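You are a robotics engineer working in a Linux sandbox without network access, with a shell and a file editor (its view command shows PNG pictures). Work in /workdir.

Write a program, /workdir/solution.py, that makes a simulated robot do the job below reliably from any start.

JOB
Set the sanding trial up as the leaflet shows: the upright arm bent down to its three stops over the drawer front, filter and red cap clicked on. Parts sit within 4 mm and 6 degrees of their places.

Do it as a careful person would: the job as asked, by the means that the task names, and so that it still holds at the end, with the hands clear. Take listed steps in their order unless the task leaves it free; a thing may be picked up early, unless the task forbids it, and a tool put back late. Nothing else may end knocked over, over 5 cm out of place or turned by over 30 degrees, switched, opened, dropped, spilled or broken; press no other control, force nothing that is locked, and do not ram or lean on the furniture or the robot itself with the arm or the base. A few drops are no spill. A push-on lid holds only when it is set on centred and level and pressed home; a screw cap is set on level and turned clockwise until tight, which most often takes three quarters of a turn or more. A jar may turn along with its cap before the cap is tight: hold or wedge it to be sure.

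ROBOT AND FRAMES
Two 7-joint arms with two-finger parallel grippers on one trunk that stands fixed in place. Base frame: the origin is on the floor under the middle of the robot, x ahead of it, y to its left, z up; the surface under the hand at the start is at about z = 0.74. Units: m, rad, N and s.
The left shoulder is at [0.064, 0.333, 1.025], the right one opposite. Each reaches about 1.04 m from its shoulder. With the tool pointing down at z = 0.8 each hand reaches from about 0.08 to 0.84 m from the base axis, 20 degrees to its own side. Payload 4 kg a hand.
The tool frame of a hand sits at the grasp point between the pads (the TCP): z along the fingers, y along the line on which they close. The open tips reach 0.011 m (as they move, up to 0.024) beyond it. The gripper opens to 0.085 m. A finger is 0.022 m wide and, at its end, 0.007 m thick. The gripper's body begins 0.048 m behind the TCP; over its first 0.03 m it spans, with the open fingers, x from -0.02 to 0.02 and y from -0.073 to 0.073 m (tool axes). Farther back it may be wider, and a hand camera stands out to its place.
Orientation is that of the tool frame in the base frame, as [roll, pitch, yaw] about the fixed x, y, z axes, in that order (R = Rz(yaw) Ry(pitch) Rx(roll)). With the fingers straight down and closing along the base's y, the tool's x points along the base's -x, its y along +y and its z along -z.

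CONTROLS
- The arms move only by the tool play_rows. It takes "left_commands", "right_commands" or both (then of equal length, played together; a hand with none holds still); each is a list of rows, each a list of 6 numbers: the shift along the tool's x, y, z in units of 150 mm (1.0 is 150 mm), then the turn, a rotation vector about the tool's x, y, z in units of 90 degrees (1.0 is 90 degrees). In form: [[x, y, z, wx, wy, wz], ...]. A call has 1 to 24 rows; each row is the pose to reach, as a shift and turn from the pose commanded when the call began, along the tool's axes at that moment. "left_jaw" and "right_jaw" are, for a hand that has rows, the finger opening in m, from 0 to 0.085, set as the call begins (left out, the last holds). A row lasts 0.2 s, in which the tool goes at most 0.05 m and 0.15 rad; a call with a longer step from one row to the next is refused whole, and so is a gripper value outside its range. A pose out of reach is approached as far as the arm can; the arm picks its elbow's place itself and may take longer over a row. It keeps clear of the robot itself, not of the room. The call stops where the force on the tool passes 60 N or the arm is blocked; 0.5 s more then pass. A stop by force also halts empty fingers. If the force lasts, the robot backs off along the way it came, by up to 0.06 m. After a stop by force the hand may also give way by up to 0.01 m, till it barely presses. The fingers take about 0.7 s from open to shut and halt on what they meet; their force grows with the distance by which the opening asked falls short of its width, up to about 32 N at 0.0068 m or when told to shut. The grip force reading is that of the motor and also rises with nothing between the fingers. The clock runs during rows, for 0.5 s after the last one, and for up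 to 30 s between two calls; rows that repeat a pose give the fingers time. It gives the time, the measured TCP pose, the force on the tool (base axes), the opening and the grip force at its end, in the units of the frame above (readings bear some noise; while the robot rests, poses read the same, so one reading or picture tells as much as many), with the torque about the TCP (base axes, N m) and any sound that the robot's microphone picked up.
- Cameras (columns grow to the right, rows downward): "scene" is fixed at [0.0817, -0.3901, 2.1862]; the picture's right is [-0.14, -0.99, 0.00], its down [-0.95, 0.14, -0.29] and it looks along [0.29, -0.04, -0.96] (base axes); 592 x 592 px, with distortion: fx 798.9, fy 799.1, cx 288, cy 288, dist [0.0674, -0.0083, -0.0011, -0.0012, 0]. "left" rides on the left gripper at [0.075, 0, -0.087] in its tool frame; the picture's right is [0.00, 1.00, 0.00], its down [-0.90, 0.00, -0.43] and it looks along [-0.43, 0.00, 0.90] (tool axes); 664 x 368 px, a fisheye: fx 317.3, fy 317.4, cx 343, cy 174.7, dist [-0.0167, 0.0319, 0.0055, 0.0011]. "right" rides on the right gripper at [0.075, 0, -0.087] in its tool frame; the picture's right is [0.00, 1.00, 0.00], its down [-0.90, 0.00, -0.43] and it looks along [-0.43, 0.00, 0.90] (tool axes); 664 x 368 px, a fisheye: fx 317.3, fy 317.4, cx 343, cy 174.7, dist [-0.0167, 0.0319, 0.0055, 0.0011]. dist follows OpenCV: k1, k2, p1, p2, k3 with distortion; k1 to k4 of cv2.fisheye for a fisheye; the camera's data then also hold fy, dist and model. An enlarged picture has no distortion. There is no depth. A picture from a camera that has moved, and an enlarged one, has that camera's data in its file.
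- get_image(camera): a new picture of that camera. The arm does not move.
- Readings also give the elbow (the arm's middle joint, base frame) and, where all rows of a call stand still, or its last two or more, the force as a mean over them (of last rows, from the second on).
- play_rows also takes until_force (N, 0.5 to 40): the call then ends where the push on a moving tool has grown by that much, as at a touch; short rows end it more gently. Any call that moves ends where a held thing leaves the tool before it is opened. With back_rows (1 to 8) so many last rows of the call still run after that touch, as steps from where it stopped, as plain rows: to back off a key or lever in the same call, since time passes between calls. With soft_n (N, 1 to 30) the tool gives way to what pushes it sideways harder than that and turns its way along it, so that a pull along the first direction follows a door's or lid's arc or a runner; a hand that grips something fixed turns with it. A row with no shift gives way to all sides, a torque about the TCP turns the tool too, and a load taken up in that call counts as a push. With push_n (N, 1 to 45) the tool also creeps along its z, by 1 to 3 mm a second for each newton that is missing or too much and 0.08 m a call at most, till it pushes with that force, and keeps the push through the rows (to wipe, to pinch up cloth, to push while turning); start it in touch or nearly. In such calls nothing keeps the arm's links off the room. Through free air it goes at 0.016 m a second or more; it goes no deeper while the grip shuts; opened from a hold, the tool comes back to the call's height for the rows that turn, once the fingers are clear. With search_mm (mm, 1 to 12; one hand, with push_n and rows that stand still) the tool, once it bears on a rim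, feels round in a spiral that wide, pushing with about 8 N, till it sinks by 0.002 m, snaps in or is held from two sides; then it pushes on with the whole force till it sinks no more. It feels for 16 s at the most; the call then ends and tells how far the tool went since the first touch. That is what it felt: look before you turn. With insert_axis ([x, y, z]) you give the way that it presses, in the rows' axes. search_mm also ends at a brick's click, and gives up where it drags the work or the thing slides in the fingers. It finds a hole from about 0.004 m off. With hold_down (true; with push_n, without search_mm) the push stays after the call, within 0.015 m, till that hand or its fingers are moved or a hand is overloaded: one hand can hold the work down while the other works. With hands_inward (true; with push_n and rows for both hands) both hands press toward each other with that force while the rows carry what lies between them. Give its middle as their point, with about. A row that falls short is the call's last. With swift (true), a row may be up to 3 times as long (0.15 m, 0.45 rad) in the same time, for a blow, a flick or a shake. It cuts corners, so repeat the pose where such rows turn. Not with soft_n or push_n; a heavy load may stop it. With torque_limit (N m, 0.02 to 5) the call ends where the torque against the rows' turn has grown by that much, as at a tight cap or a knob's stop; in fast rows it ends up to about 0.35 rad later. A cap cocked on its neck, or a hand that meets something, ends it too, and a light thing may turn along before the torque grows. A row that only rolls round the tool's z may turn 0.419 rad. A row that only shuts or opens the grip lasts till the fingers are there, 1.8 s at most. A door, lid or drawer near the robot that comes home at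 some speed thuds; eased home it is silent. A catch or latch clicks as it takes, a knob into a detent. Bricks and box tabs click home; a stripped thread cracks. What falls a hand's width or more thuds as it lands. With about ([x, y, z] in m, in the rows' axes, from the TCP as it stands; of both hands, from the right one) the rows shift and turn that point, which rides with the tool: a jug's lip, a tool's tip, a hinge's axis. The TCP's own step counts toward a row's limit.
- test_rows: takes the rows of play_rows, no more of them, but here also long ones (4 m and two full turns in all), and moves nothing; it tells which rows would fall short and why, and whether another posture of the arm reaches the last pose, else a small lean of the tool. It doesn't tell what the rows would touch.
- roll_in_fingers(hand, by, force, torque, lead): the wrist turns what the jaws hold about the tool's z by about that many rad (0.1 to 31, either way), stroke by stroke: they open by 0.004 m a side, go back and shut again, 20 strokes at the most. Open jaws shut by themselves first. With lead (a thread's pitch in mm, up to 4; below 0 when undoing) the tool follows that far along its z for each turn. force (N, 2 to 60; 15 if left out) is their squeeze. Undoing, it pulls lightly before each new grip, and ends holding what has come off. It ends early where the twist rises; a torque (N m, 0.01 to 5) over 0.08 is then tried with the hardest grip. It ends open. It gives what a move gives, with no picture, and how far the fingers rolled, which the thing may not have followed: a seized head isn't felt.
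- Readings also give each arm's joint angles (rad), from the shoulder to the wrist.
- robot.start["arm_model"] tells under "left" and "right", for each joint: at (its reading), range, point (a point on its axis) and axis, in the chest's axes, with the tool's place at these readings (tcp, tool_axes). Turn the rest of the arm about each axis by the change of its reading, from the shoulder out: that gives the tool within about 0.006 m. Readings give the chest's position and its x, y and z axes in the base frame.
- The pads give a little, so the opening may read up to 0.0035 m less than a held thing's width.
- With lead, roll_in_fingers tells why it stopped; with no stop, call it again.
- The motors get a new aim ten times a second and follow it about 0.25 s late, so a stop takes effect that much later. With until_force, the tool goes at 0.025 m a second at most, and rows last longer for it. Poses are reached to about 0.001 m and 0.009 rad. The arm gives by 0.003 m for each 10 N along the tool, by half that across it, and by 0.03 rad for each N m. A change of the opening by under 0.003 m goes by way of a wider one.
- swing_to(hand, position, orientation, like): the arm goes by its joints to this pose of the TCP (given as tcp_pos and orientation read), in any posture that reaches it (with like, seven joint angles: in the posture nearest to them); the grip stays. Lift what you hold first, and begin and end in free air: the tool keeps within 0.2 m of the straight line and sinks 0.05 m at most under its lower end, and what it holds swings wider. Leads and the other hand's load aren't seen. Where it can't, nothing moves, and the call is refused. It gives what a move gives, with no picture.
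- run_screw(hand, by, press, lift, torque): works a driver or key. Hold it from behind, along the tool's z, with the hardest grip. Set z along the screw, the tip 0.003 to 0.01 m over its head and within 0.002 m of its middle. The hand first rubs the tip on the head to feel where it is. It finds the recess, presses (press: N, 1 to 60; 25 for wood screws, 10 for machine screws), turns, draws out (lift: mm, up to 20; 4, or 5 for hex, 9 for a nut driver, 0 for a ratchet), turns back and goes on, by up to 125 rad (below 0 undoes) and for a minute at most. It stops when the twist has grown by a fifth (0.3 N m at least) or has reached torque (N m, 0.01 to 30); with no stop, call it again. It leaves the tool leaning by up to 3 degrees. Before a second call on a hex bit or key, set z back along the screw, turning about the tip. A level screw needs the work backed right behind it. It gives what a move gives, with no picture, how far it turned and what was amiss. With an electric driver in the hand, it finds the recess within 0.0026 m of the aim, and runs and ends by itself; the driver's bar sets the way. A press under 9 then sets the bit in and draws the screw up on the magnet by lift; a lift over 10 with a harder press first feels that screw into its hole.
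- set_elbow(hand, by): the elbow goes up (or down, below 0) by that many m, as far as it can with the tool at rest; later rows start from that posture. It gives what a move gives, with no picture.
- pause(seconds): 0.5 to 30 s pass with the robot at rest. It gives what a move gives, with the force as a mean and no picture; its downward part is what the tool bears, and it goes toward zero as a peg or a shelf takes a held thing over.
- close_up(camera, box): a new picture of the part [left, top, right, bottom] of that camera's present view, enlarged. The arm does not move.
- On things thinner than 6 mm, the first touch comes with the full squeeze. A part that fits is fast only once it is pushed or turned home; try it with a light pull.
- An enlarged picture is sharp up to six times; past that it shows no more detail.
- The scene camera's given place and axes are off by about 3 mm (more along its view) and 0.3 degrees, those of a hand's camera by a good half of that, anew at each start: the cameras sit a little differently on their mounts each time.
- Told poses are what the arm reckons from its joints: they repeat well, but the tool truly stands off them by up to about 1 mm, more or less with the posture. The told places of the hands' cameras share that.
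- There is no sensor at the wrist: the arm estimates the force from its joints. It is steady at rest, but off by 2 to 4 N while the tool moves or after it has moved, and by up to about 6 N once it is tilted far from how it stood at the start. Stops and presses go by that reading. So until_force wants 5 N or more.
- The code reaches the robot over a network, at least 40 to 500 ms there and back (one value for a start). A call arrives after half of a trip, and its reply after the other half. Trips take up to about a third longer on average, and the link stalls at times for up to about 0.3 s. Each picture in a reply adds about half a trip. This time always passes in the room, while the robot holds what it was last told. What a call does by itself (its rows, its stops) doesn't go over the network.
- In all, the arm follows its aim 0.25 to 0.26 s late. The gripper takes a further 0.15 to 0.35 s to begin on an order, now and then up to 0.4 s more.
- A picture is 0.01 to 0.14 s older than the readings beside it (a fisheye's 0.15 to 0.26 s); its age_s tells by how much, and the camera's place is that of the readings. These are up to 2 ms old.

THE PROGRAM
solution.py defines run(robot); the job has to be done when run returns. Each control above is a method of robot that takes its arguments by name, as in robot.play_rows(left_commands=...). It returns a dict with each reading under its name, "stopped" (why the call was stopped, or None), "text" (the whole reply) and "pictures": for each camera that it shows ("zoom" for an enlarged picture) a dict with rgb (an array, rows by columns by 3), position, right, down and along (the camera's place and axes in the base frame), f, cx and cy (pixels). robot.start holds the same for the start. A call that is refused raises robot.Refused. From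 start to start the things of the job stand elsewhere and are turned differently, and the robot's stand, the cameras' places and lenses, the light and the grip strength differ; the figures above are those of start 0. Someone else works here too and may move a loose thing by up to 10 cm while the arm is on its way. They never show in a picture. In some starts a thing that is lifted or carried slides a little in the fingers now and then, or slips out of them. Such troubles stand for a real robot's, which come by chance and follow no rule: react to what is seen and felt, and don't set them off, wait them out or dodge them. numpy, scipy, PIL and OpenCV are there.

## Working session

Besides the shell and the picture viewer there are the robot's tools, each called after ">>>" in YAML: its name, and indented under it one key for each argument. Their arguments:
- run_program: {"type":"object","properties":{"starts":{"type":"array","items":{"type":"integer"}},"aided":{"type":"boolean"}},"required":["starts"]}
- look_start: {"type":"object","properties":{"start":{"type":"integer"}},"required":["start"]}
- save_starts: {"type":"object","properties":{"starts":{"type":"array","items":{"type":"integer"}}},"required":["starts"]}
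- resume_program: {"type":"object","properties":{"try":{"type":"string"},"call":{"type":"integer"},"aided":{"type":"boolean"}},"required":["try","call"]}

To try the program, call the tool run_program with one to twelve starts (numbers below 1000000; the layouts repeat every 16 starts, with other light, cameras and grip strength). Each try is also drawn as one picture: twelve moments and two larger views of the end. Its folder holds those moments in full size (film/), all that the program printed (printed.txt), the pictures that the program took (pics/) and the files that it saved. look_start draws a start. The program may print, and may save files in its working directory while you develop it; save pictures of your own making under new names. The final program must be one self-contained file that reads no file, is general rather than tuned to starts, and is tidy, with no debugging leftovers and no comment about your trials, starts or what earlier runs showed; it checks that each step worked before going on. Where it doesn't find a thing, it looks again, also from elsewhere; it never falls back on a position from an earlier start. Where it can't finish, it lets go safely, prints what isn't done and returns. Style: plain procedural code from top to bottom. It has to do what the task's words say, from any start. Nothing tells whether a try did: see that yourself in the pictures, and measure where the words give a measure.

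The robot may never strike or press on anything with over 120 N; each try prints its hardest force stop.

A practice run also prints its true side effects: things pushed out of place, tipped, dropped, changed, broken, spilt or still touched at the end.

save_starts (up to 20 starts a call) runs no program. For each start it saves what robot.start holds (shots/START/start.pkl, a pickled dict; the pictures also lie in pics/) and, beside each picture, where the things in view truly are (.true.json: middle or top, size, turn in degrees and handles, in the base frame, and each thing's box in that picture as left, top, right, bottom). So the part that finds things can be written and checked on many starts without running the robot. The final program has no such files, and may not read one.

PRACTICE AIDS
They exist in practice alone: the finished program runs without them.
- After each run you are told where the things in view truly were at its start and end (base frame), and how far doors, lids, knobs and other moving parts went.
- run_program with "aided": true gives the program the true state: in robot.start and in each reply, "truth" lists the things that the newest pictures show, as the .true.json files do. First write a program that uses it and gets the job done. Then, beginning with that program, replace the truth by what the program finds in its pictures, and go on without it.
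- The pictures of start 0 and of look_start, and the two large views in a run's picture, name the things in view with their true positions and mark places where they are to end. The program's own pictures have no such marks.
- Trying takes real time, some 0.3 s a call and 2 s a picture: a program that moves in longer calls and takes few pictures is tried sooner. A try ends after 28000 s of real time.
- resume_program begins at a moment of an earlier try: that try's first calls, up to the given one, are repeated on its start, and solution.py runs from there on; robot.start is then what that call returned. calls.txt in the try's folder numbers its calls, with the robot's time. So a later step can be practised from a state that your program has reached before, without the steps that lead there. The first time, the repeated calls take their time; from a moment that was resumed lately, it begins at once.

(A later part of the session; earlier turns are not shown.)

```bash
cd /workdir && cat src/60_fit.py src/65_find.py
```

```text
# ---------------------------------------------------------------- measuring a part

def ramp(values, low, high):
    return np.clip((values - low) / (high - low), 0, 1)


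def likeness(view, colour):
    """An image that steps up by about one on the way into a thing of this colour. Colours are
    taken relative to the grey of the bed."""
    if colour not in view.maps:
        raw = cv2.GaussianBlur(view.rgb.astype(np.float32), (0, 0), 1.2 if view.model is None else 0.6)
        red, green, blue = np.moveaxis(np.log((raw + 4) / S.greys[view.name]), 2, 0)
        warm, yellow = red - green, green - blue
        golden = ramp(yellow - 1.3 * warm, 0.25, 0.5)
        view.maps[colour] = {
            "orange": lambda: ramp(warm, 0.28, 0.52) * ramp(yellow - 0.68 * warm, -0.15, 0) * (1 - golden),
            "red": lambda: ramp(warm, 0.35, 0.7) * ramp(0.68 * warm - yellow, -0.1, 0.05),
            "gold": lambda: np.maximum(golden, ramp(raw[..., :2].min(2), 235, 250)),
            "white": lambda: 2 * np.maximum(green, -0.4) - 6 * np.clip(yellow - 0.1, 0, 0.2),
            "black": lambda: np.maximum(-1.2 * green, -0.2) - 2.5 * np.clip(yellow, 0, 0.35),
            "primed": lambda: ramp(yellow, 0.03, 0.06) * ramp(yellow, 0.24, 0.16) * ramp(green, -0.6, -0.3),
            "paper": lambda: ramp(yellow, 0.3, 0.12),
            "beech": lambda: 2 * warm + 2 * yellow + green,
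            "any": lambda: np.dstack([green, 2 * warm, 2 * yellow]),
        }[colour]().astype(np.float32)
    return view.maps[colour]


def outline(view, pieces, pose):
    """Points of the part that lie on its outline in this view, with the outline's normals."""
    points, normals = [], []
    for piece in pieces:
        pixels = project(view, apply(pose, piece))
        hull = cv2.convexHull(pixels.astype(np.float32), returnPoints=False)[:, 0]
        sides = pixels[np.roll(hull, -1)] - pixels[hull]
        ends = np.append(0, np.cumsum(np.linalg.norm(sides, axis=1) ** 0.8 + 1e-6))
        side, share = np.divmod(np.interp((np.arange(72) + 0.5) / 72 * ends[-1], ends, np.arange(len(ends))), 1)
        side = side.astype(int)
        points.append(piece[hull[side]] + share[:, None] * (piece[np.roll(hull, -1)[side]] - piece[hull[side]]))
        normals.append(unit(sides[side] @ [[0, -1], [1, 0]]))
    return np.vstack(points), np.vstack(normals)


def profiles_across(view, colour, places, normals, reach):
    """How much the likeness drops, going outward, at offsets within reach of each place. Also
    returns those offsets, the places' pixels, and the pixels per metre there."""
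    pixels = project(view, places)
    scale = view.focal[0] / np.linalg.norm(places - view.pose[:3, 3], axis=1)
    half = max(0.0004, 1.5 / scale.mean())
    offsets = np.linspace(-1, 1, 61) * (reach + half)
    probes = pixels[:, None] + normals[:, None] * (scale[:, None] * offsets)[..., None]
    values = cv2.remap(likeness(view, colour), probes.astype(np.float32), None, cv2.INTER_LINEAR,
                       borderMode=cv2.BORDER_REPLICATE)
    span = max(1, int(round(half / (offsets[1] - offsets[0]))))
    drops = cv2.blur(values[:, :-2 * span] - values[:, 2 * span:], (span // 2 * 2 + 1, 1))
    return drops, offsets[span:-span], pixels, scale


def find_edges(view, kind, pose, reach):
    """For points on the part's outline, the strongest edge within reach along the normal."""
    points, normals = outline(view, kind.pieces, pose)
    drops, offsets, pixels, scale = profiles_across(view, kind.colour, apply(pose, points), normals, reach)
    miss = offsets[(drops * (1 - 0.2 * (offsets / offsets[-1]) ** 2)).argmax(1)]
    shown = inside(view, pixels, 3)
    return SimpleNamespace(points=points, normals=normals, scale=scale, miss=miss, shown=shown,
                           targets=pixels + normals * (scale * miss)[:, None],
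                           weights=ramp(drops.max(1), 0.1, 0.35) * shown)


def support(view, kind, pose):
    """The share of the part's outline that the picture bears out."""
    edges = find_edges(view, kind, pose, 0.003 if view.model else 0.0015)
    near = np.exp(-(edges.miss / max(0.0006, 1.5 / edges.scale.mean())) ** 2)
    return (edges.weights * near).sum() / max(edges.shown.sum(), 0.6 * len(near))


def mark_support(view, kind, pose):
    """Above zero if the pins or the hole show where this pose would have them in view, else below."""
    if not kind.marks:
        return 0.0
    points, normals = outline(view, kind.marks, pose)
    drops, _, pixels, _ = profiles_across(view, "any", apply(pose, points), normals, 0.0007)
    body = cv2.convexHull(project(view, apply(pose, kind.pieces[0])).astype(np.float32))
    beyond = np.array([cv2.pointPolygonTest(body, pixel.tolist(), True) < -4 for pixel in pixels])
    from_below = (view.pose[:3, 3] - pose[:3, 3]) @ pose[:3, 2] < -0.02
    shown = (beyond | from_below) & inside(view, pixels, 3)
    return np.mean(shown * (ramp(np.linalg.norm(drops, axis=2).max(1), 0.1, 0.4) - 0.55))


def fit_pose(views, kind, pose, reaches=(0.012, 0.008, 0.006, 0.004, 0.003, 0.002, 0.001, 0.001), prior=None):
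    """Move the pose until the part's outline lies on the edges in all views; the prior, if any,
    gives further residuals for a pose. The arm is not quite where it reckons, so with several
    views each camera may shift a little. Returns the pose and the views so shifted."""
    about = frame(Z * kind.height / 2)
    shifts = np.zeros(2 * len(views))
    damping = np.diag([1e-2] * 3 + [4e-5] * 3 + [1e-2 if len(views) > 1 else 1e6] * len(shifts))

    def moved(change):
        places = (shifts + change[6:]).reshape(-1, 2) * 1e-3
        return (pose @ about @ small_move(change[:6]) @ np.linalg.inv(about),
                [SimpleNamespace(**{**vars(view), "pose": view.pose @ frame([*place, 0])})
                 for view, place in zip(views, places)])

    def misses(change):
        there, cameras = moved(change)
        rows = [((project(camera, apply(there, edges.points)) - edges.targets) * edges.normals).sum(1)
                / edges.scale * 1e3 for camera, edges in zip(cameras, found)]
        return np.concatenate(rows + [2.5 * (shifts + change[6:]), prior(there) if prior else []])

    for reach in reaches:
        change = np.zeros(len(damping))
        found = [find_edges(camera, kind, pose, reach) for camera in moved(change)[1]]
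        weights = np.concatenate([edges.weights for edges in found])
        start = misses(change)
        rates = np.column_stack([(misses(0.1 * step) - start) / 0.1 for step in np.eye(len(change))])
        for spread in np.array([1000, 700, 500, 350, 300, 300]) * reach:
            left = (start + rates @ change)[:len(weights)]
            trust = np.append(weights / (1 + (left / spread) ** 2), np.ones(len(start) - len(weights)))
            change = -np.linalg.solve(rates.T @ (rates * trust[:, None]) + damping, rates.T @ (trust * start))
        pose, cameras = moved(change)
        shifts = shifts + change[6:]
    return pose, cameras


def near_pose(pose, place, axes, shift, twist):
    """A prior: the point of the part at that place stays within about shift (m), and the part
    turns by about twist (rad) at most, along and about each of the given axes."""
    local = apply(np.linalg.inv(pose), place)
    return lambda there: np.append((apply(there, local) - place) @ axes / shift,
                                   pose[:3, :3] @ turn_between(pose, there) @ axes / twist)


def first_guesses(kind, heading):
    """Orientations from which a fit reaches every way in which such a part may lie."""
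    if kind.name == "fence":
        return [turn(Z * heading) @ turn(X * roll) for roll in np.arange(0, 360, 30) * DEG]
    if kind.length:
        return [turn(Z * heading)]
    tilt = (40 if kind.name == "ring" else 90) * DEG
    return [np.eye(4), turn(X * np.pi)] + [turn(Z * yaw) @ turn(X * tilt) for yaw in np.arange(0, 360, 45) * DEG]


def tidy_pose(kind, pose):
    """A round part's pose with its y level; one that is all but plumb is taken as plumb."""
    axis, centre = pose[:3, 2], apply(pose, Z * kind.height / 2)
    if kind.length:
        return pose
    tilt = np.arccos(np.clip(abs(axis[2]) if kind.name == "ring" else axis[2], -1, 1))
    if np.sin(tilt) < np.sin(6 * DEG):
        axes = frame(axes=S.bed[:3, :3]) @ turn(Y * np.pi * (tilt > 1))
    else:
        axis = axis * np.sign(axis[2]) if kind.name == "ring" else axis
        axes = turn(Z * np.arctan2(axis[1], axis[0])) @ turn(Y * tilt)
    return frame(centre) @ axes @ frame(-Z * kind.height / 2)


def rate_fit(views, kind, guess, solids):
    """Fit a resting part from this first pose; returns a score of about one at best, and the pose."""
    pose, cameras = fit_pose(views, kind, guess)
    afloat = distances(apply(pose, corners(kind)), solids).min()
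    score = np.mean([support(view, kind, pose) + 0.6 * mark_support(view, kind, pose) for view in cameras])
    return score - 0.25 * ramp(afloat, 0.0015, 0.006), tidy_pose(kind, pose)


def best_fit(views, kind, place, orientations, solids):
    """The likeliest pose of a part seen about there, its score, and its lead over the best fit
    that points another way."""
    fits, places, anchor = [], [place + Z * rise for rise in (-0.008, 0, 0.008)], kind.pieces[0].mean(0)
    for _ in range(2):
        fits += [rate_fit(views, kind, frame(there) @ axes @ frame(-anchor), solids)
                 for there in places for axes in orientations]
        score, pose = max(fits, key=lambda fit: fit[0])
        anchor = Z * kind.height / 2
        places = [apply(pose, anchor)]
    rival = max([value for value, there in fits if there[:3, 2] @ pose[:3, 2] < np.cos(30 * DEG)], default=0)
    return pose, score, score - rival


# ---------------------------------------------------------------- finding things on the bench

SURVEY_SPOTS = [(0.27, -0.07), (0.2, 0.13), (0.0, 0.08), (-0.02, -0.1), (-0.3, -0.05), (-0.28, 0.1)]
LEAFLET = SimpleNamespace(colour="paper", height=0.0, pieces=[squared((0.21, 0.04, 0)) + Y * 0.04])
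RAIL = SimpleNamespace(colour="beech", height=0.0, pieces=[squared((0.023, 0.1, 0.009))])


def look_over(spots):
    """A wide picture of each spot, from another side than the last times."""
    views = []
    for spot in spots:
        origins = S.overlooked.setdefault(spot, [])
        try:
            hand = go_look(on_bed([*spot, BED_Z] + circle(0.06, 6)), [0.34, 0.40], 20 * DEG, origins[-3:])
        except Trouble:
            continue
        views.append(snapshot(hand))
        origins.append(views[-1].pose[:3, 3])
    return views


def fit_flat(views, shape, guesses):
    """The best score and pose for a thing that can only shift and turn on the table."""
    fits = []
    for guess in guesses:
        prior = near_pose(guess, guess[:3, 3], np.eye(3), [0.1, 0.1, 1e-5], [1e-4, 1e-4, 1])
        pose, cameras = fit_pose(views, shape, guess, (0.02, 0.015, 0.01, 0.006, 0.004, 0.003), prior)
        fits.append((sum(support(view, shape, pose) for view in cameras), pose))
    return max(fits, key=lambda fit: fit[0])


def find_neighbours(views):
    """Measure where the leaflet and the nearest door rail stand, to keep clear of them."""
    lean = turn(X * 60 * DEG)
    score, pose = fit_flat(views, LEAFLET, [S.bed @ frame([x, y, TABLE_Z]) @ lean
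                                            for x in (-0.12, -0.06, 0) for y in (0.155, 0.18, 0.205)])
    if score > 0.6:
        S.leaflets = [pose @ lean.T]
    score, pose = fit_flat(views, RAIL, [S.bed @ frame([x, y, TABLE_Z + 0.009])
                                         for x in (0.3, 0.322, 0.344) for y in (0.16, 0.185, 0.21)])
    if score > 0.6:
        S.rail = pose


def blobs(view, kind):
    """Patches of the picture that may be a part of this kind."""
    image = likeness(view, "primed" if kind.colour == "white" else kind.colour)
    mask = cv2.morphologyEx(np.uint8(image > 0.45), cv2.MORPH_OPEN, np.ones((3, 3)))
    level = 0.748 + kind.pieces[0][:, 2].mean()
    tall = leaflet_solids() + sum(link_solids(S.bend), [])
    found = []
    for contour in cv2.findContours(mask, cv2.RETR_LIST, cv2.CHAIN_APPROX_NONE)[0]:
        pixels = contour[:, 0].astype(float)
        if len(pixels) < 12 or not inside(view, pixels, 2).all() or cv2.contourArea(contour, True) > 0:
            continue
        rim = np.float32(at_height(view, pixels, level)[:, :2] * 1e3)
        (x, y), sides, angle = cv2.minAreaRect(rim)
        place = np.array([x / 1e3, y / 1e3, level])
        sight, local = unit(place - view.pose[:3, 3]), in_bed(place)
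        area = cv2.contourArea(rim) * -sight[2]
        if (kind.area[0] < area < kind.area[1] and (max(sides) > 90) == bool(kind.length) and sight[2] < -0.6
                and -0.5 < local[0] < 0.48 and -0.22 < local[1] < 0.33
                and not hidden(view.pose[:3, 3], place + sight * (0.755 - level) / sight[2], tall, 0)[0]):
            found.append(SimpleNamespace(place=place, sight=sight, area=area,
                                         heading=(angle + 90 * (sides[1] > sides[0])) * DEG))
    return sorted(found, key=lambda blob: -blob.area)


def candidates(views, kind):
    """Places and headings at which a part of this kind seems to lie; the plainest first."""
    found = sorted(sum((blobs(view, kind) for view in views), []), key=lambda blob: -blob.area)
    groups = []
    while found:
        near = [np.linalg.norm(blob.place - found[0].place) < max(0.02, kind.length / 3, 0.7 * kind.width)
                for blob in found]
        groups.append([blob for blob, close in zip(found, near) if close])
        found = [blob for blob, close in zip(found, near) if not close]
    places = []
    for group in sorted(groups, key=lambda group: -sum(blob.area for blob in group)):
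        across = [np.eye(3) - 0.98 * np.outer(blob.sight, blob.sight) for blob in group]
        places.append((np.linalg.solve(sum(across), sum(a @ blob.place for a, blob in zip(across, group))),
                       group[0].heading))
    return places


def measure(kind, place, orientations, skip=()):
    """The pose of the part seen about there, from two or three close views; None if it isn't there."""
    points = place + apply(orientations[0], circle(0.012, 4) + np.outer([1, 0, -1, 0], X * 0.4 * kind.length))
    views = []
    for slant in np.array([33, 45, 45]) * DEG:
        hand = go_look(points, [0.22, 0.28, 0.33], slant, [view.pose[:3, 3] for view in views], skip=skip)
        views.append(close_up(hand, points, 0.035 if kind.height > 0.03 else 0.025))
        if len(views) > 1:
            pose, score, lead = best_fit(views, kind, place, orientations, scene_solids(skip))
            score = score / (0.75 if kind.name == "filter" else 1)
            if score < 0.35 or (score > 0.72 and lead > 0.1):
                break
    return pose if score > 0.58 else None


def is_known(kind, place):
    return any(part.kind is kind and distances(place, [part_solid(part)])[0] < 0.006 for part in S.parts)


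def missing(kind):
    return kind.count - sum(part.kind is kind for part in S.parts)


def take_stock(views):
    """Measure the parts that these wide pictures show and that are not yet known."""
    queue = []
    for kind in KINDS.values():
        fresh = [(place, heading) for place, heading in candidates(views, kind) if not is_known(kind, place)]
        queue += [(max(rank + 1 - missing(kind), 0), -in_bed(place)[0], kind, place, heading)
                  for rank, (place, heading) in enumerate(fresh[:missing(kind) + 3])]
    for _, _, kind, place, heading in sorted(queue, key=lambda entry: entry[:2]):
        if missing(kind) and not is_known(kind, place):
            try:
                pose = measure(kind, place, first_guesses(kind, heading))
            except Trouble:
                continue
            if pose is not None and not is_known(kind, apply(pose, Z * kind.height / 2)):
                S.parts.append(SimpleNamespace(kind=kind, pose=pose, placed=False, in_hand=None))


def search_for(kind):
    """Look for a loose part of this kind: first round where one was last seen, then everywhere."""
    x, y, _ = np.round(in_bed(S.last_seen), 2)
    for spots in ([(x, y), (x, y)], SURVEY_SPOTS, SURVEY_SPOTS + [(0.38, 0.0), (-0.15, 0.0)]):
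        take_stock(look_over(spots))
        if parts_of(kind, False):
            return
    raise Trouble(f"no loose {kind.name} is to be seen")
```

```bash
cd /workdir && cat src/70_plan.py src/80_handle.py
```

```text
# ---------------------------------------------------------------- planning a carry

PLAY = 0.007
SPINS = np.array([turn(Z * angle) for angle in np.arange(0, 360, 15) * DEG])
STAGE_SPOTS = [(-0.045, -0.03, BED_Z), (-0.1, 0.055, BED_Z), (0.0, 0.055, BED_Z), (0.085, -0.065, BED_Z),
               (-0.215, -0.07, BOARD_Z), (-0.215, 0.0, BOARD_Z), (-0.215, 0.07, BOARD_Z)]


def seats(kind):
    """The places where the next part of this kind belongs."""
    head = link_frames(STOPS)[2]
    if kind.name == "fence":
        places = [on_bed(FENCE_HOLES.mean(0))]
    elif kind.name == "dog":
        places = [hole for hole in on_bed(DOG_HOLES)
                  if all(np.linalg.norm(dog.pose[:3, 3] - hole) > 0.01 for dog in parts_of(kind, True))]
    elif kind.name == "drawer front":
        places = [on_bed(NEST)]
    elif kind.name == "filter":
        places = [apply(head, [PORT, 0, 0.061])]
    else:
        places = [apply(head, -Z * (0.024 + KINDS["ring"].height * len(parts_of(KINDS["ring"], True))))]
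    return np.array([frame(place, S.bed[:3, :3]) for place in places])


def final_goals(kind):
    """Poses in which to let go of the part."""
    return frame(Z * kind.slide) @ (seats(kind)[:, None] @ SPINS[::12 if kind.length else 1]).reshape(-1, 4, 4)


def attitudes(kind):
    """The ways in which the part can rest on the bench, in groups, the nearest to upright first."""
    quarter = np.pi / 2
    if kind.name == "fence":
        return [[turn(Y * quarter), turn(-Y * quarter)], [turn(X * quarter), turn(-X * quarter), turn(X * np.pi)]]
    if kind.name in ("drawer front", "ring"):
        return [[np.eye(4)]]
    groups = [[np.eye(4)], [turn(Y * quarter), turn(Y * quarter) @ turn(Z * np.pi)]]
    return groups[1:] if kind.name == "dog" else groups


def stage_goals(part, group):
    """Poses at free spots in which the part can be put down to be gripped anew."""
    points, solids, poses = corners(part.kind), scene_solids([part]), []
    for spot in on_bed(STAGE_SPOTS):
        for axes in (frame(axes=S.bed[:3, :3]) @ SPINS[:, None] @ np.array(group)).reshape(-1, 4, 4):
            pose = axes @ frame(-Z * part.kind.height / 2)
            pose = shifted(pose, spot - Z * apply(pose, points)[:, 2].min())
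            under = apply(pose, points) * [1, 1, 0] + Z * spot[2]
            if (distances(under + Z * 0.012, solids).min() > 0.0115
                    and np.mean(distances(under, solids).min(1) < 0.001) > 0.9):
                poses.append(pose)
    return np.reshape(poses, (-1, 4, 4))


def stances(part):
    """Poses in which the part may be taken to lie, with their costs: a round part at any spin,
    the fence also a little rolled, since the closing fingers roll it."""
    if not part.kind.length:
        return part.pose @ SPINS, np.zeros(len(SPINS))
    rolls = np.array([0, -6, 6, -11, 11, -16, 16] if part.kind.name == "fence" else [0])
    about = frame(Z * part.kind.height / 2)
    return np.array([part.pose @ about @ turn(X * roll * DEG) @ np.linalg.inv(about) for roll in rolls]), 0.07 * abs(rolls)


def pinches(kind, askew):
    """(cost, frame, pitch) for the ways to pinch a part; the fingers close along the frame's y.
    A round part may be taken askew where it only has to be lifted out of a tight spot."""
    waist = Z * np.mean(kind.waist)
    if not kind.length:
        return [(abs(skew), frame(waist) @ turn(X * skew), pitch) for pitch in np.arange(-180, 180, 15) * DEG
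                for skew in (np.arange(-75, 91, 15) * DEG if askew else [0])]
    if kind.name == "drawer front":
        return [(0, frame(waist) @ spin, pitch * DEG) for spin in SPINS[::12] for pitch in (-15, 0, 15)]
    return [(25 * abs(x), frame(waist + X * x) @ turn(X * roll) @ spin, pitch)
            for x in (0, -0.025, 0.025) for roll in np.arange(0, 360, 45) * DEG for spin in SPINS[::12]
            for pitch in np.arange(-75, 76, 15) * DEG]


def awkwardness(hand, poses):
    """The cost of the tool leaning, of one finger standing lower than the other, and of a long reach."""
    tilt, slope = np.arccos(np.clip(-poses[..., 2, 2], -1, 1)), np.abs(poses[..., 2, 1])
    spare = spare_reach(hand, poses @ frame(-Z * 0.022))
    costs = (tilt / (45 * DEG)) ** 2 + 6 * slope + 60 * np.maximum(0.04 - spare, 0)
    return np.where((tilt < 82 * DEG) & (slope < 0.3) & (spare > 0.008), costs, np.inf)


def jaw_balls(width):
    """The hand, both opened round a thing of this width and shut on it."""
    shut = hand_balls(width - 0.003)
    return np.vstack([hand_balls(width + PLAY), shut[shut[:, 3] == 0]])


def grips(hand, part, goals, solids, askew):
    """Ways to hold the part that suit both where it lies and one of the goals, the cheapest first."""
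    kind, solids, found = part.kind, np.array(solids), []
    sideways, depth = np.reshape(np.meshgrid(np.arange(-8, 9, 2), np.arange(-5, 13)), (2, -1)) * 1e-3
    lying = stances(part)
    for cost, pinch, pitch in pinches(kind, askew):
        hold = pinch @ tool_axes(0, pitch)
        span = apply(np.linalg.inv(hold), np.vstack(kind.pieces + kind.marks * (not kind.length)))[:, 1]
        hold, width = hold @ frame(Y * (span.min() + span.max()) / 2), np.ptp(span)
        ends = [(poses @ hold, costs + awkwardness(hand, poses @ hold)) for poses, costs in (lying, (goals, 0))]
        if any(np.isinf(costs).all() for _, costs in ends):
            continue
        balls, reach = jaw_balls(width), tip_reach(width)
        line = np.linspace(-0.5, 0.5, 15)[:, None] * np.ptp(kind.waist) * hold[2, :3]
        cover = (ramp(0.011 - np.abs(line[:, :1] - sideways), 0, 0.002) * ramp(depth - line[:, 2:], -0.0005, 0.001)).mean(0)
        keep = (cover > (0.3 if np.ptp(line[:, 1]) < 1e-4 else 0.8)) & (depth < line[:, 2].max() + 0.006)
        offsets = np.array([frame([x, 0, z - reach]) for x, z in zip(sideways[keep], depth[keep])])
        own = cost - 4 * np.log(cover[keep]) + (sideways[keep] / 0.006) ** 2 - 40 * depth[keep]
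        totals = own.copy()
        for poses, costs in ends:
            gaps = hand_gaps(poses @ frame(-Z * reach), balls, solids)
            rank = np.argsort(costs + crowding(gaps + 0.004, -0.006))[:10]
            near = gaps[rank].min(0) < max(0.025, gaps[rank].min() + 0.001)
            totals += (costs[rank, None] + crowding(hand_gaps(poses[rank, None] @ offsets, balls, solids[near]))).min(0)
        best = np.argmin(totals)
        in_hand = np.linalg.inv(hold @ offsets[best])
        palm = balls[balls[:, 3] > 0.01]
        room = np.linalg.norm(apply(in_hand, corners(kind))[:, None] - palm[:, :3], axis=2) - palm[:, 3]
        if np.isfinite(totals[best]) and room.min() > -0.002:
            found.append(SimpleNamespace(total=totals[best], cost=own[best], in_hand=in_hand, width=width))
    return sorted(found, key=lambda grip: grip.total)


def hover(hand, pose, balls, rise):
    """The pose raised into free air; at a long reach it also comes a little toward the shoulder."""
    lowest = (apply(pose, balls[:, :3])[:, 2] - balls[:, 3]).min()
    inward = -unit(wrist_lines(hand, pose[None])[0][0] * [1, 1, 0]) * (spare_reach(hand, pose[None])[0] < 0.03)
    return shifted(pose, (Z + 0.2 * inward) * max(rise, HOVER_Z - lowest))


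def grip_options(hand, kind, grip, poses, costs, loaded_first):
    """For each pose of the part, the tool's path: in along its own axis and straight up with the
    part, or the other way round."""
    balls = hand_balls(grip.width + PLAY)
    loaded = np.vstack([balls, load_balls(SimpleNamespace(kind=kind, in_hand=grip.in_hand))])
    tools = poses @ np.linalg.inv(grip.in_hand)
    options = []
    for pose, there, cost in zip(poses, tools, costs + awkwardness(hand, tools)):
        if np.isfinite(cost):
            back = there @ frame(-Z * 0.035)
            lifted = shifted(there, Z * 0.03)
            path = [hover(hand, back, balls, 0.025), back, there, lifted, hover(hand, lifted, loaded, 0.03)]
            options.append(SimpleNamespace(cost=cost, pose=pose, path=path[::-1] if loaded_first else path))
    return options


def plan_carry(part, goals, askew=False):
    """The cheapest grip, pick-up and put-down that bring the part to one of the goals, or None."""
    if not len(goals):
        return None
    solids, best = scene_solids([part]), None
    for hand in S.hands:
        for grip in grips(hand, part, goals, solids, askew)[:24]:
            if best is not None and grip.total > best.total - 2.0:
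                break
            balls = jaw_balls(grip.width)
            pick = choose(grip_options(hand, part.kind, grip, *stances(part), False), balls, solids, [hand])
            put = pick and choose(grip_options(hand, part.kind, grip, goals, 0, True), balls, solids, [hand])
            if put and (best is None or grip.cost + pick.total + put.total < best.total):
                best = SimpleNamespace(total=grip.cost + pick.total + put.total, hand=hand, grip=grip,
                                       pick=pick, put=put, goals=goals, final=False)
    return best


def plan_ahead(part, depth):
    """The first carry on a way to the part's seat, with at most so many new grips on that way."""
    carry = plan_carry(part, final_goals(part.kind))
    if carry is not None:
        carry.final = True
        return carry
    for level, group in enumerate(attitudes(part.kind) * (depth > 0)):
        goals = stage_goals(part, group)
        for _ in range(4):
            carry = plan_carry(part, goals)
            if carry is None:
                break
            staged = SimpleNamespace(**{**vars(part), "pose": carry.put.pose})
            known, S.parts = S.parts, [staged if one is part else one for one in S.parts]
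            onward = plan_ahead(staged, min(depth - 1, level))
            S.parts = known
            if onward is not None:
                carry.goals = carry.put.pose[None]
                return carry
            goals = goals[np.einsum("nij,ij->n", goals[:, :3, :3], carry.put.pose[:3, :3]) < 1 + 2 * np.cos(40 * DEG)]
    return None


def plan_way(part):
    """The next carry for the part: toward its seat, else just as it lies to a free spot, else None."""
    as_it_lies = frame(axes=S.bed[:3, :3].T @ part.pose[:3, :3])
    return plan_ahead(part, 2) or plan_carry(part, stage_goals(part, as_it_lies @ SPINS[:1]), askew=True)


# ---------------------------------------------------------------- handling a part

def feel_to(hand, goal, force=7):
    """Move gently toward the pose, up to a touch. Returns how far short of it the tool ends."""
    glide(hand, goal, 0.005, until_force=force)
    return np.linalg.norm(tool(hand)[:3, 3] - goal[:3, 3])


def leave(hand):
    """Take the hand back into free air by the way noted for that."""
    way, S.way_out[hand] = S.way_out[hand], []
    if way:
        glide(hand, way, 0.02)


def glance(hand, kind, pose, prior):
    """The part's pose refitted to one close view from where the hand is, or None if it isn't there."""
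    view = close_up(hand, apply(pose, corners(kind)), 0.015)
    pose, (view,) = fit_pose([view], kind, pose, (0.006, 0.004, 0.003, 0.002, 0.001, 0.001), prior)
    return pose if support(view, kind, pose) > 0.35 else None


def apart(kind, first, second):
    """How far the ends of a part's axis lie apart in two poses."""
    ends = np.array([X, -X]) * kind.length / 2 if kind.length else np.array([Z * kind.height, 0 * Z])
    return np.linalg.norm(apply(first, ends) - apply(second, ends), axis=1).max()


def lose(part, why):
    """Give up what is known about the part, and the attempt with it."""
    forget(part)
    raise Trouble(f"the {part.kind.name} {why}")


def pick_up(part, carry):
    hand, kind, path = carry.hand, part.kind, carry.pick.path
    S.last_seen = middle(part)
    travel(hand, carry.pick.posture)
    set_jaw(hand, carry.grip.width + PLAY)
    S.way_out[hand] = path[:1]
    settle(hand, path[1], 0.02)
    seen = glance(hand, kind, part.pose,
                  near_pose(part.pose, middle(part), np.eye(3), [0.01, 0.01, 0.0003], [0.005, 0.005, 0.05 * kind.length + 0.005]))
    if seen is None or apart(kind, seen, part.pose) > 0.006:
        lose(part, "is no longer where it was")
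    path = seen @ np.linalg.inv(part.pose) @ np.array(path)
    settle(hand, path[1])
    S.way_out[hand] = [path[1], path[0]]
    if feel_to(hand, path[2]) > 0.002:
        lose(part, "could not be reached")
    set_jaw(hand, max(carry.grip.width - 0.009, 0))
    S.pinched = opening_of(hand)
    if not -0.006 < S.pinched - carry.grip.width < 0.002:
        set_jaw(hand, carry.grip.width + PLAY)
        lose(part, "is not between the fingers")
    part.in_hand = carry.grip.in_hand
    S.held[hand], S.way_out[hand] = part, list(path[3:])
    leave(hand)
    check_grip(hand)


def check_grip(hand):
    part = S.held[hand]
    if opening_of(hand) < S.pinched - 0.004:
        S.held[hand] = None
        lose(part, "slipped out of the fingers")
    S.last_seen = tool(hand)[:3, 3]


def measure_hold(hand):
    """Refit how the part sits in the fingers, and return how far that is from what was thought."""
    part, pose = S.held[hand], tool(hand)
    thought = pose @ part.in_hand
    pinch = apply(pose, Z * (tip_reach(S.pinched) - 0.004))
    seen = glance(hand, part.kind, thought, near_pose(thought, pinch, pose[:3, :3], [0.003, 0.0003, 0.001], [0.01, 0.1, 0.01]))
    check_grip(hand)
    if seen is None:
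        raise Trouble(f"the {part.kind.name} does not sit well in the fingers")
    part.in_hand = np.linalg.inv(pose) @ seen
    return apart(part.kind, thought, seen)


def bring(hand, goals):
    """Carry the held part above one of the goals. Returns that goal and the tool's path to it."""
    part = S.held[hand]
    grip = SimpleNamespace(width=S.pinched + 0.002)
    for _ in range(3):
        grip.in_hand = part.in_hand
        put = choose(grip_options(hand, part.kind, grip, goals, 0, True), jaw_balls(grip.width),
                     scene_solids([part]), [hand], least=0.0005)
        if put is None:
            break
        travel(hand, put.posture)
        check_grip(hand)
        if measure_hold(hand) < 0.003:
            return put.pose, put.pose @ np.linalg.inv(part.in_hand) @ np.linalg.inv(put.path[2]) @ np.array(put.path)
    raise Trouble(f"the {part.kind.name} cannot be brought to its place as it is held")


def let_go(hand, path):
    """Open the fingers and draw them back to the last pose but one of the path."""
    set_jaw(hand, S.pinched + 0.002 + PLAY)
    S.held[hand], S.way_out[hand] = None, [path[4]]
    glide(hand, tool(hand) @ np.linalg.inv(path[2]) @ path[3], 0.01)


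def set_down(hand, goals):
    """Put the held part down at a free spot, and measure how it has come to rest."""
    part = S.held[hand]
    goal, path = bring(hand, goals)
    S.way_out[hand] = [path[1], path[0]]
    settle(hand, shifted(path[2], Z * 0.006), 0.02)
    feel_to(hand, shifted(path[2], -Z * 0.001), 5)
    let_go(hand, path)
    part.pose = goal
    leave(hand)
    find_again(part)


def find_again(part):
    """Measure a part anew about where it was let go."""
    heading = np.arctan2(part.pose[1, 0], part.pose[0, 0])
    guesses = [frame(axes=part.pose[:3, :3])] + first_guesses(part.kind, heading)
    S.last_seen, part.placed = middle(part), False
    pose = measure(part.kind, middle(part), guesses, [part])
    if pose is None:
        lose(part, "has not stayed where it was let go")
    part.pose = pose


def engagement(kind):
    """How far the part slides between or on its guides, down to its seat."""
    if kind.name in ("ring", "cap"):
        return POST_LENGTH - KINDS["ring"].height * len(parts_of(KINDS["ring"], True))
    return 0.011 if kind.name == "filter" else 0.014


def push_down(hand, force, **options):
    down = (-Z @ tool(hand)[:3, :3]).tolist()
    return note(S.robot.play_rows(**{hand + "_commands": [[0] * 6] * 8}, push_n=force, insert_axis=down, **options))


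def seat(hand):
    """Put the held part in its place, and see that it is there."""
    part = S.held[hand]
    kind, depth = part.kind, engagement(part.kind) - part.kind.slide
    goal, path = bring(hand, final_goals(kind))
    S.way_out[hand] = [path[1], path[0]]
    settle(hand, shifted(path[2], Z * (depth + 0.004)), 0.02)
    if feel_to(hand, path[2]) > 0.003 or kind.clicks:
        push_down(hand, 20 if kind.clicks else 9, search_mm=4)
    check_grip(hand)
    if tool(hand)[2, 3] - path[2][2, 3] > 0.004:
        raise Trouble(f"the {kind.name} did not go in")
    let_go(hand, path)
    part.pose = shifted(goal, -Z * kind.slide)
    seen = glance(hand, kind, part.pose, near_pose(part.pose, middle(part), np.eye(3), [0.001, 0.001, 0.002], [0.05] * 3))
    part.placed = seen is not None and apart(kind, seen, part.pose) < 0.0025
    leave(hand)
    if not part.placed:
        find_again(part)
```

```bash
cd /workdir && cat src/85_bend.py src/90_main.py src/dev_log.py src/dev_run.py; cat my/dry.py my/w.py my/pic.py
```

```text
# ---------------------------------------------------------------- bending the model arm

def push_spot(joint):
    """Where to push each link toward its stop, and the surface's normal there, in the link's frame."""
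    top = 0.061 - (KINDS["filter"].height if parts_of(KINDS["filter"], True) else 0.011)
    return (([0.025, 0.021, LINKS[0]], X), ([0.023, 0.065, LINKS[1]], X), ([PORT, 0, top], -Z))[joint]


def push_options(joint, angles):
    """Paths on which the shut finger tips lead the link through these angles."""
    spot, normal = push_spot(joint)
    bends = [np.where(np.arange(3) == joint, angle, S.bend) for angle in angles]
    links = np.array([link_frames(bend)[joint] for bend in bends])
    spots, normals = links[:, :3, :3] @ spot + links[:, :3, 3], links[:, :3, :3] @ normal
    slants = np.arctan2(normals @ S.bed[:3, 0], normals[:, 2])
    tips = squared((0.011, 0.007, 0))
    balls = np.vstack([hand_balls(0), [0, 0, -0.23, 0.064], [0, 0, -0.29, 0.08]])
    balls = balls[balls[:, 2] < -0.015]
    options = []
    for share in (1, 0.8, 0.6, 0.4):
        for lean in np.array([0, -20, 20, -40, 40]) * DEG:
            for spin in SPINS[::3]:
                path = []
                for place, outward, slant in zip(spots, normals, slants):
                    axes = frame(axes=S.bed[:3, :3]) @ turn(Y * share * slant) @ turn(X * lean) @ spin @ tool_axes(0)
                    tip = place + outward * (apply(axes, tips) @ outward).max()
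                    path.append(shifted(axes, tip) @ frame(-Z * tip_reach(0)))
                gap = min(hand_gaps(pose, balls, sum(link_solids(bend), [])).min() for pose, bend in zip(path, bends))
                askew = (1 + np.einsum("ni,ni->n", np.array(path)[:, :3, 2], normals)).max()
                if gap > 0.006:
                    path = [shifted(path[0], normals[0] * 0.045)] + path + [shifted(path[-3], normals[-3] * 0.045)]
                    options.append(SimpleNamespace(cost=share + 3 * askew + 100 * max(0.02 - gap, 0), path=path))
    return options


def bend_joint(joint):
    """Push one joint of the model arm to its stop; the joints below it are at theirs."""
    beyond = 0.012 / np.linalg.norm(np.array(push_spot(joint)[0])[::2])
    angles = np.append(np.linspace(min(S.bend[joint], STOPS[joint] - beyond), STOPS[joint] - beyond, 9),
                       STOPS[joint] + beyond * np.array([0, 0.5, 1]))
    choice = choose(push_options(joint, angles), hand_balls(0), fixed_solids(), S.hands,
                    at_first=sum(link_solids(S.bend), []))
    if choice is None:
        raise Trouble("no hand can push the model arm")
    hand, path = choice.hand, choice.path
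    travel(hand, choice.posture)
    set_jaw(hand, 0)
    if not glide(hand, path[1:-4], 0.005, until_force=15)["stopped"]:
        glide(hand, path[-4:-1], 0.002, until_force=7)
    at_stop = np.linalg.norm(tool(hand)[:3, 3] - path[-4][:3, 3]) < 0.006
    reached = np.argmin([np.linalg.norm(tool(hand)[:3, 3] - pose[:3, 3]) for pose in path[1:-1]])
    S.bend[joint] = min(angles[reached], STOPS[joint])
    glide(hand, shifted(tool(hand), link_frames(S.bend)[joint][:3, :3] @ push_spot(joint)[1] * 0.045), 0.02)
    if not at_stop:
        raise Trouble("the model arm's joint was not felt at its stop")
    S.bend[joint] = STOPS[joint]


# ---------------------------------------------------------------- the job

def get_ready():
    """Find the bed, learn how the cameras sit, and take stock of the loose parts."""
    find_bed()
    shoulders = {hand: np.linalg.norm((S.arms[hand].points[0] - on_bed(NEST))[:2]) for hand in HANDS}
    order = sorted(HANDS, key=shoulders.get, reverse=True)
    for hand in order:
        park(hand)
    S.hands = [hand for hand in order if shoulders[hand] < 0.8 and calibrate(hand)]
    views = look_over(SURVEY_SPOTS)
    find_neighbours(views)
    take_stock(views)


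def carry_one(kind):
    """Take one loose part of this kind a step toward its place; those that lie awry come first."""
    if not parts_of(kind, False):
        search_for(kind)
    for part in sorted(parts_of(kind, False), key=lambda part: part.pose[2, 2]):
        carry = plan_way(part)
        if carry is not None:
            pick_up(part, carry)
            if carry.final:
                seat(carry.hand)
            else:
                set_down(carry.hand, carry.goals)
            return
    raise Trouble(f"the {kind.name} cannot be gripped where it lies")


def recover():
    """After a mishap: get the hands into free air, and put down what they hold."""
    for hand in HANDS:
        leave(hand)
        part = S.held[hand]
        if part is not None:
            set_down(hand, stage_goals(part, [frame(axes=S.bed[:3, :3].T @ part.pose[:3, :3])]))


def persist(step, done, tries):
    """Repeat a step until it is done; returns whether it is."""
    for _ in range(tries):
        if done():
            return True
        try:
            recover()
            step()
        except Trouble as trouble:
            print("Trying again:", trouble)
    return done()


def fit_all(name):
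    kind = KINDS[name]
    return persist(lambda: carry_one(kind), lambda: len(parts_of(kind, True)) == kind.count, 8 + 2 * kind.count)


def bend_arm():
    return persist(lambda: bend_joint(np.flatnonzero(S.bend < STOPS)[0]), lambda: (S.bend == STOPS).all(), 7)


def run(robot):
    wake_up(robot)
    get_ready()
    for name in ("fence", "dog", "drawer front", "arm", "filter", "ring", "cap"):
        if not (bend_arm() if name == "arm" else fit_all(name)):
            print("Not done:", name)
            break
    for hand in HANDS:
        leave(hand)
    park(S.busy)
import time, pickle, traceback
_log = open("log.txt", "w")
_t0 = time.time()
np.set_printoptions(precision=4, suppress=True, linewidth=200)
def log(*a):
    _log.write(" ".join([f"[{time.time()-_t0:5.0f}|{S.reading['clock'] if hasattr(S,'reading') else 0:5.0f}]", *map(str,a)])+"\n"); _log.flush()
TRUTH = {}
class Spy:
    def __init__(self, robot):
        self.robot, self.start, self.Refused, self.n = robot, robot.start, robot.Refused, 0
        self.keep(robot.start)
    def keep(self, r):
        for t in r.get("truth") or []:
            TRUTH[(t["name"], tuple(t["centre"]))] = t
    def __getattr__(self, name):
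        def call(**k):
            t = time.time()
            self.n += 1
            try:
                r = getattr(self.robot, name)(**k)
            except self.Refused as e:
                log(f"#{self.n}", name, "REFUSED", e); raise
            self.keep(r)
            if r.get("truth") is not None: self.truth = r["truth"]
            h = k.get("hand") or k.get("camera") or ("left" if "left_commands" in k else "right")
            extra = ""
            if name == "swing_to":
                extra = f"{np.round(k['position'],3)} q {np.round(k['like'],2)} dq {np.abs(np.array(r[h+'_joint angles'])-k['like']).max():.2f}"
            if name == "play_rows":
                extra = f"n{len(k[h+'_commands'])} { {a:b for a,b in k.items() if 'commands' not in a} } at {in_bed(np.array(r[h+'_tcp_pos'])) if getattr(S,'bed',None) is not None else ''} F {r[h+'_force']} open {r[h+'_opening']} grip {r[h+'_finger_force']}"
            std = ("left_", "right_", "clock", "chest", "truth", "pictures", "text", "stopped", "arm_model", "left joints", "right joints", "taken")
            odd = {a: b for a, b in r.items() if not a.startswith(std) and 'times;' not in a}
            log(f"#{self.n}", name, h, extra, r.get("stopped") or "", odd or "", f"{time.time()-t:.1f}s")
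            return r
        return call
def dump(name):
    d={k:v for k,v in vars(S).items() if k not in('robot','sightings','reading','lenses')}
    d['parts']=[(p.kind.name,p.pose,p.placed) for p in S.parts]; d['held']=dict.fromkeys(HANDS); d['truth']=TRUTH
    d['lenses']={k:SimpleNamespace(**{**vars(v),'rgb':np.broadcast_to(np.uint8(0),v.rgb.shape[:2]+(1,)),'maps':{}}) for k,v in S.lenses.items()}
    pickle.dump(d,open(name,'wb'))
def mm(v): return (np.asarray(v)*1e3).round(1)
def wrap(name,before=None,after=None):
    f=globals()[name]
    def g(*a,**k):
        if before: before(*a,**k)
        r=f(*a,**k)
        if after: after(r,*a,**k)
        return r
    globals()[name]=g
GL=[]
def _fit(r,views,kind,pose,reaches=None,prior=None):
    if prior and len(views)==1 and hasattr(kind,'name'):
        v=views[0]; T=tool(v.name); c=Z*kind.height/2
        log('  GLANCE',kind.name,'tool',mm((apply(r[0],c)-apply(pose,c))@T[:3,:3]),'bed',mm((apply(r[0],c)-apply(pose,c))@S.bed[:3,:3]),'rot',np.degrees(pose[:3,:3]@turn_between(pose,r[0])@T[:3,:3]).round(1),'sup %.2f'%support(r[1][0],kind,r[0]))
        GL.append((S.robot.n,v.name,kind.name,pose,r[0],T,S.reading[v.name+'_opening'])); pickle.dump(GL,open('glances.pkl','wb'))
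wrap('fit_pose',after=_fit)
wrap('best_fit',after=lambda r,views,kind,place,*a:log('FIT',kind.name,len(views),in_bed(place),'->',in_bed(apply(r[0],Z*kind.height/2)),(r[0][:3,2]@S.bed[:3,:3]).round(2),'score %.2f lead %.2f'%r[1:]))
_tl=lambda p:np.degrees(np.arccos(np.clip(-p[2,2],-1,1)))
wrap('pick_up',before=lambda part,c:log('PICK',part.kind.name,in_bed(middle(part)),c.hand,'final' if c.final else 'stage','%.0f>%.0f'%(_tl(c.pick.path[2]),_tl(c.put.path[2])),'tip',mm(apply(np.linalg.inv(c.grip.in_hand),Z*tip_reach(c.grip.width))),'w',mm(c.grip.width)))
wrap('feel_to',after=lambda r,*a,**k:log('  FEEL short',mm(r)))
wrap('bring',after=lambda r,*a:log('  BRING to',in_bed(r[0][:3,3]),'q',joints(a[0]).round(2)))
wrap('push_down',after=lambda r,*a,**k:log('  PUSH',r['text'][:60] if 0 else [l for l in r['text'].split('\n') if not l.startswith(('left_','right_','chest','clock','truth'))]))
wrap('bend_joint',before=lambda j:(log('BEND',j),dump(f'ck_{S.robot.n}.pkl')))
wrap('carry_one',before=lambda k:(log('CARRY',k.name),dump(f'ck_{S.robot.n}.pkl')))
wrap('get_ready',after=lambda r:(log('READY',S.hands,{k.name:missing(k) for k in KINDS.values() if missing(k)}),dump('state.pkl')))
def print(*a): log('PRINT',*a)
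_run=run
def run(robot):
    try: _run(Spy(robot))
    except Exception: log(traceback.format_exc())
    log('END')
# offline dry run of the whole job with a kinematic robot and stubbed perception
exec(open('my/w.py').read())
import os
I=int(sys.argv[1]); measured(I); base=dict(vars(S)); st=start(I); fake=S.robot; os.chdir('/tmp')
def get_ready():
    for k in ('bed','leaflets','rail','parts','hands','last_seen'): setattr(S,k,base[k])
    for h in HANDS: park(h)
def glance(hand,kind,pose,prior): return pose
def measure(kind,place,orientations,skip=()): return skip[0].pose
_pr=Fake.play_rows
def play_rows(self,**k):
    h='left' if 'left_commands' in k else 'right'
    if k.get('until_force')==7 and opening_of(h)==0: k[h+'_commands']=k[h+'_commands'][:max(1,len(k[h+'_commands'])//2)]
    r=_pr(self,**k); r['text']=''
    if h+'_jaw' in k and 0<k[h+'_jaw']<opening_of(h) and abs(opening_of(h)-k[h+'_jaw']-PLAY-.009)<1e-6: r[h+'_opening']=k[h+'_jaw']+.007
    return {**{a:b for a,b in S.reading.items() if a.startswith(h)},**r}
Fake.play_rows=play_rows
for f in ('dev_log','dev_run'): exec(compile(open(f'/workdir/src/{f}.py').read(),f,'exec'))
run(Fake(st))
import sys; sys.path.insert(0,'my')
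exec(open('my/lib.py').read()); exec(open('my/data.py').read()); exec(open('my/fake.py').read())
def world(i):
    wake_up(Fake(start(i))); find_bed(); S.bed=truebed(i); T=tl(i)
    for h in HANDS: S.reading.update(S.robot.state(h,S.parked[h]))
    S.hands=[h for h in HANDS if np.linalg.norm((S.arms[h].points[0]-on_bed(NEST))[:2])<0.8]
    lf=[t for t in T if t['name']=='leaflet']
    if lf: S.leaflets=[frame([*lf[0]['centre'][:2],TABLE_Z])@turn(Z*lf[0]['yaw']*DEG)@frame(-Y*.096)]
    rl=[t for t in T if t['name']=='door rail']
    S.rail=S.bed@frame([0.322,0.185,TABLE_Z+0.009])
    if rl: S.rail=frame(min(rl,key=lambda t:np.linalg.norm(t['centre']-S.rail[:3,3]))['centre'],S.bed[:3,:3])
    S.parts=truth_parts(i)
def measured(i):
    world(i); f=glob.glob(f'runs/*_start{i}/state.pkl')
    if f:
        D=pickle.load(open(sorted(f)[0],'rb')); S.bed,S.leaflets,S.rail=D['bed'],D['leaflets'],D['rail']
        S.parts=[SimpleNamespace(kind=KINDS[n],pose=p,placed=False,in_hand=None) for n,p,_ in D['parts']]
tl_=lambda p:np.degrees(np.arccos(np.clip(-p[2,2],-1,1)))
# usage: pic.py out cols size run:call ...   (picture taken at that call number)
import sys,glob,os; sys.path.insert(0,'my')
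from mont import mont
def picture(d,n):
    files=sorted(f for f in glob.glob(d+'/pics/*.png') if not os.path.basename(f).startswith('000'))
    calls=[int(l.split()[0]) for l in open(d+'/calls.txt') if 'close_up' in l or 'get_image' in l]
    calls=calls[len(calls)-len(files):]
    return dict(zip(calls,files))[n]
if __name__=='__main__':
    mont([picture('runs/'+a.split(':')[0],int(n)) for a in sys.argv[4:] for n in a.split(':')[1].split(',')],sys.argv[1],int(sys.argv[2]),int(sys.argv[3]) or None)
```

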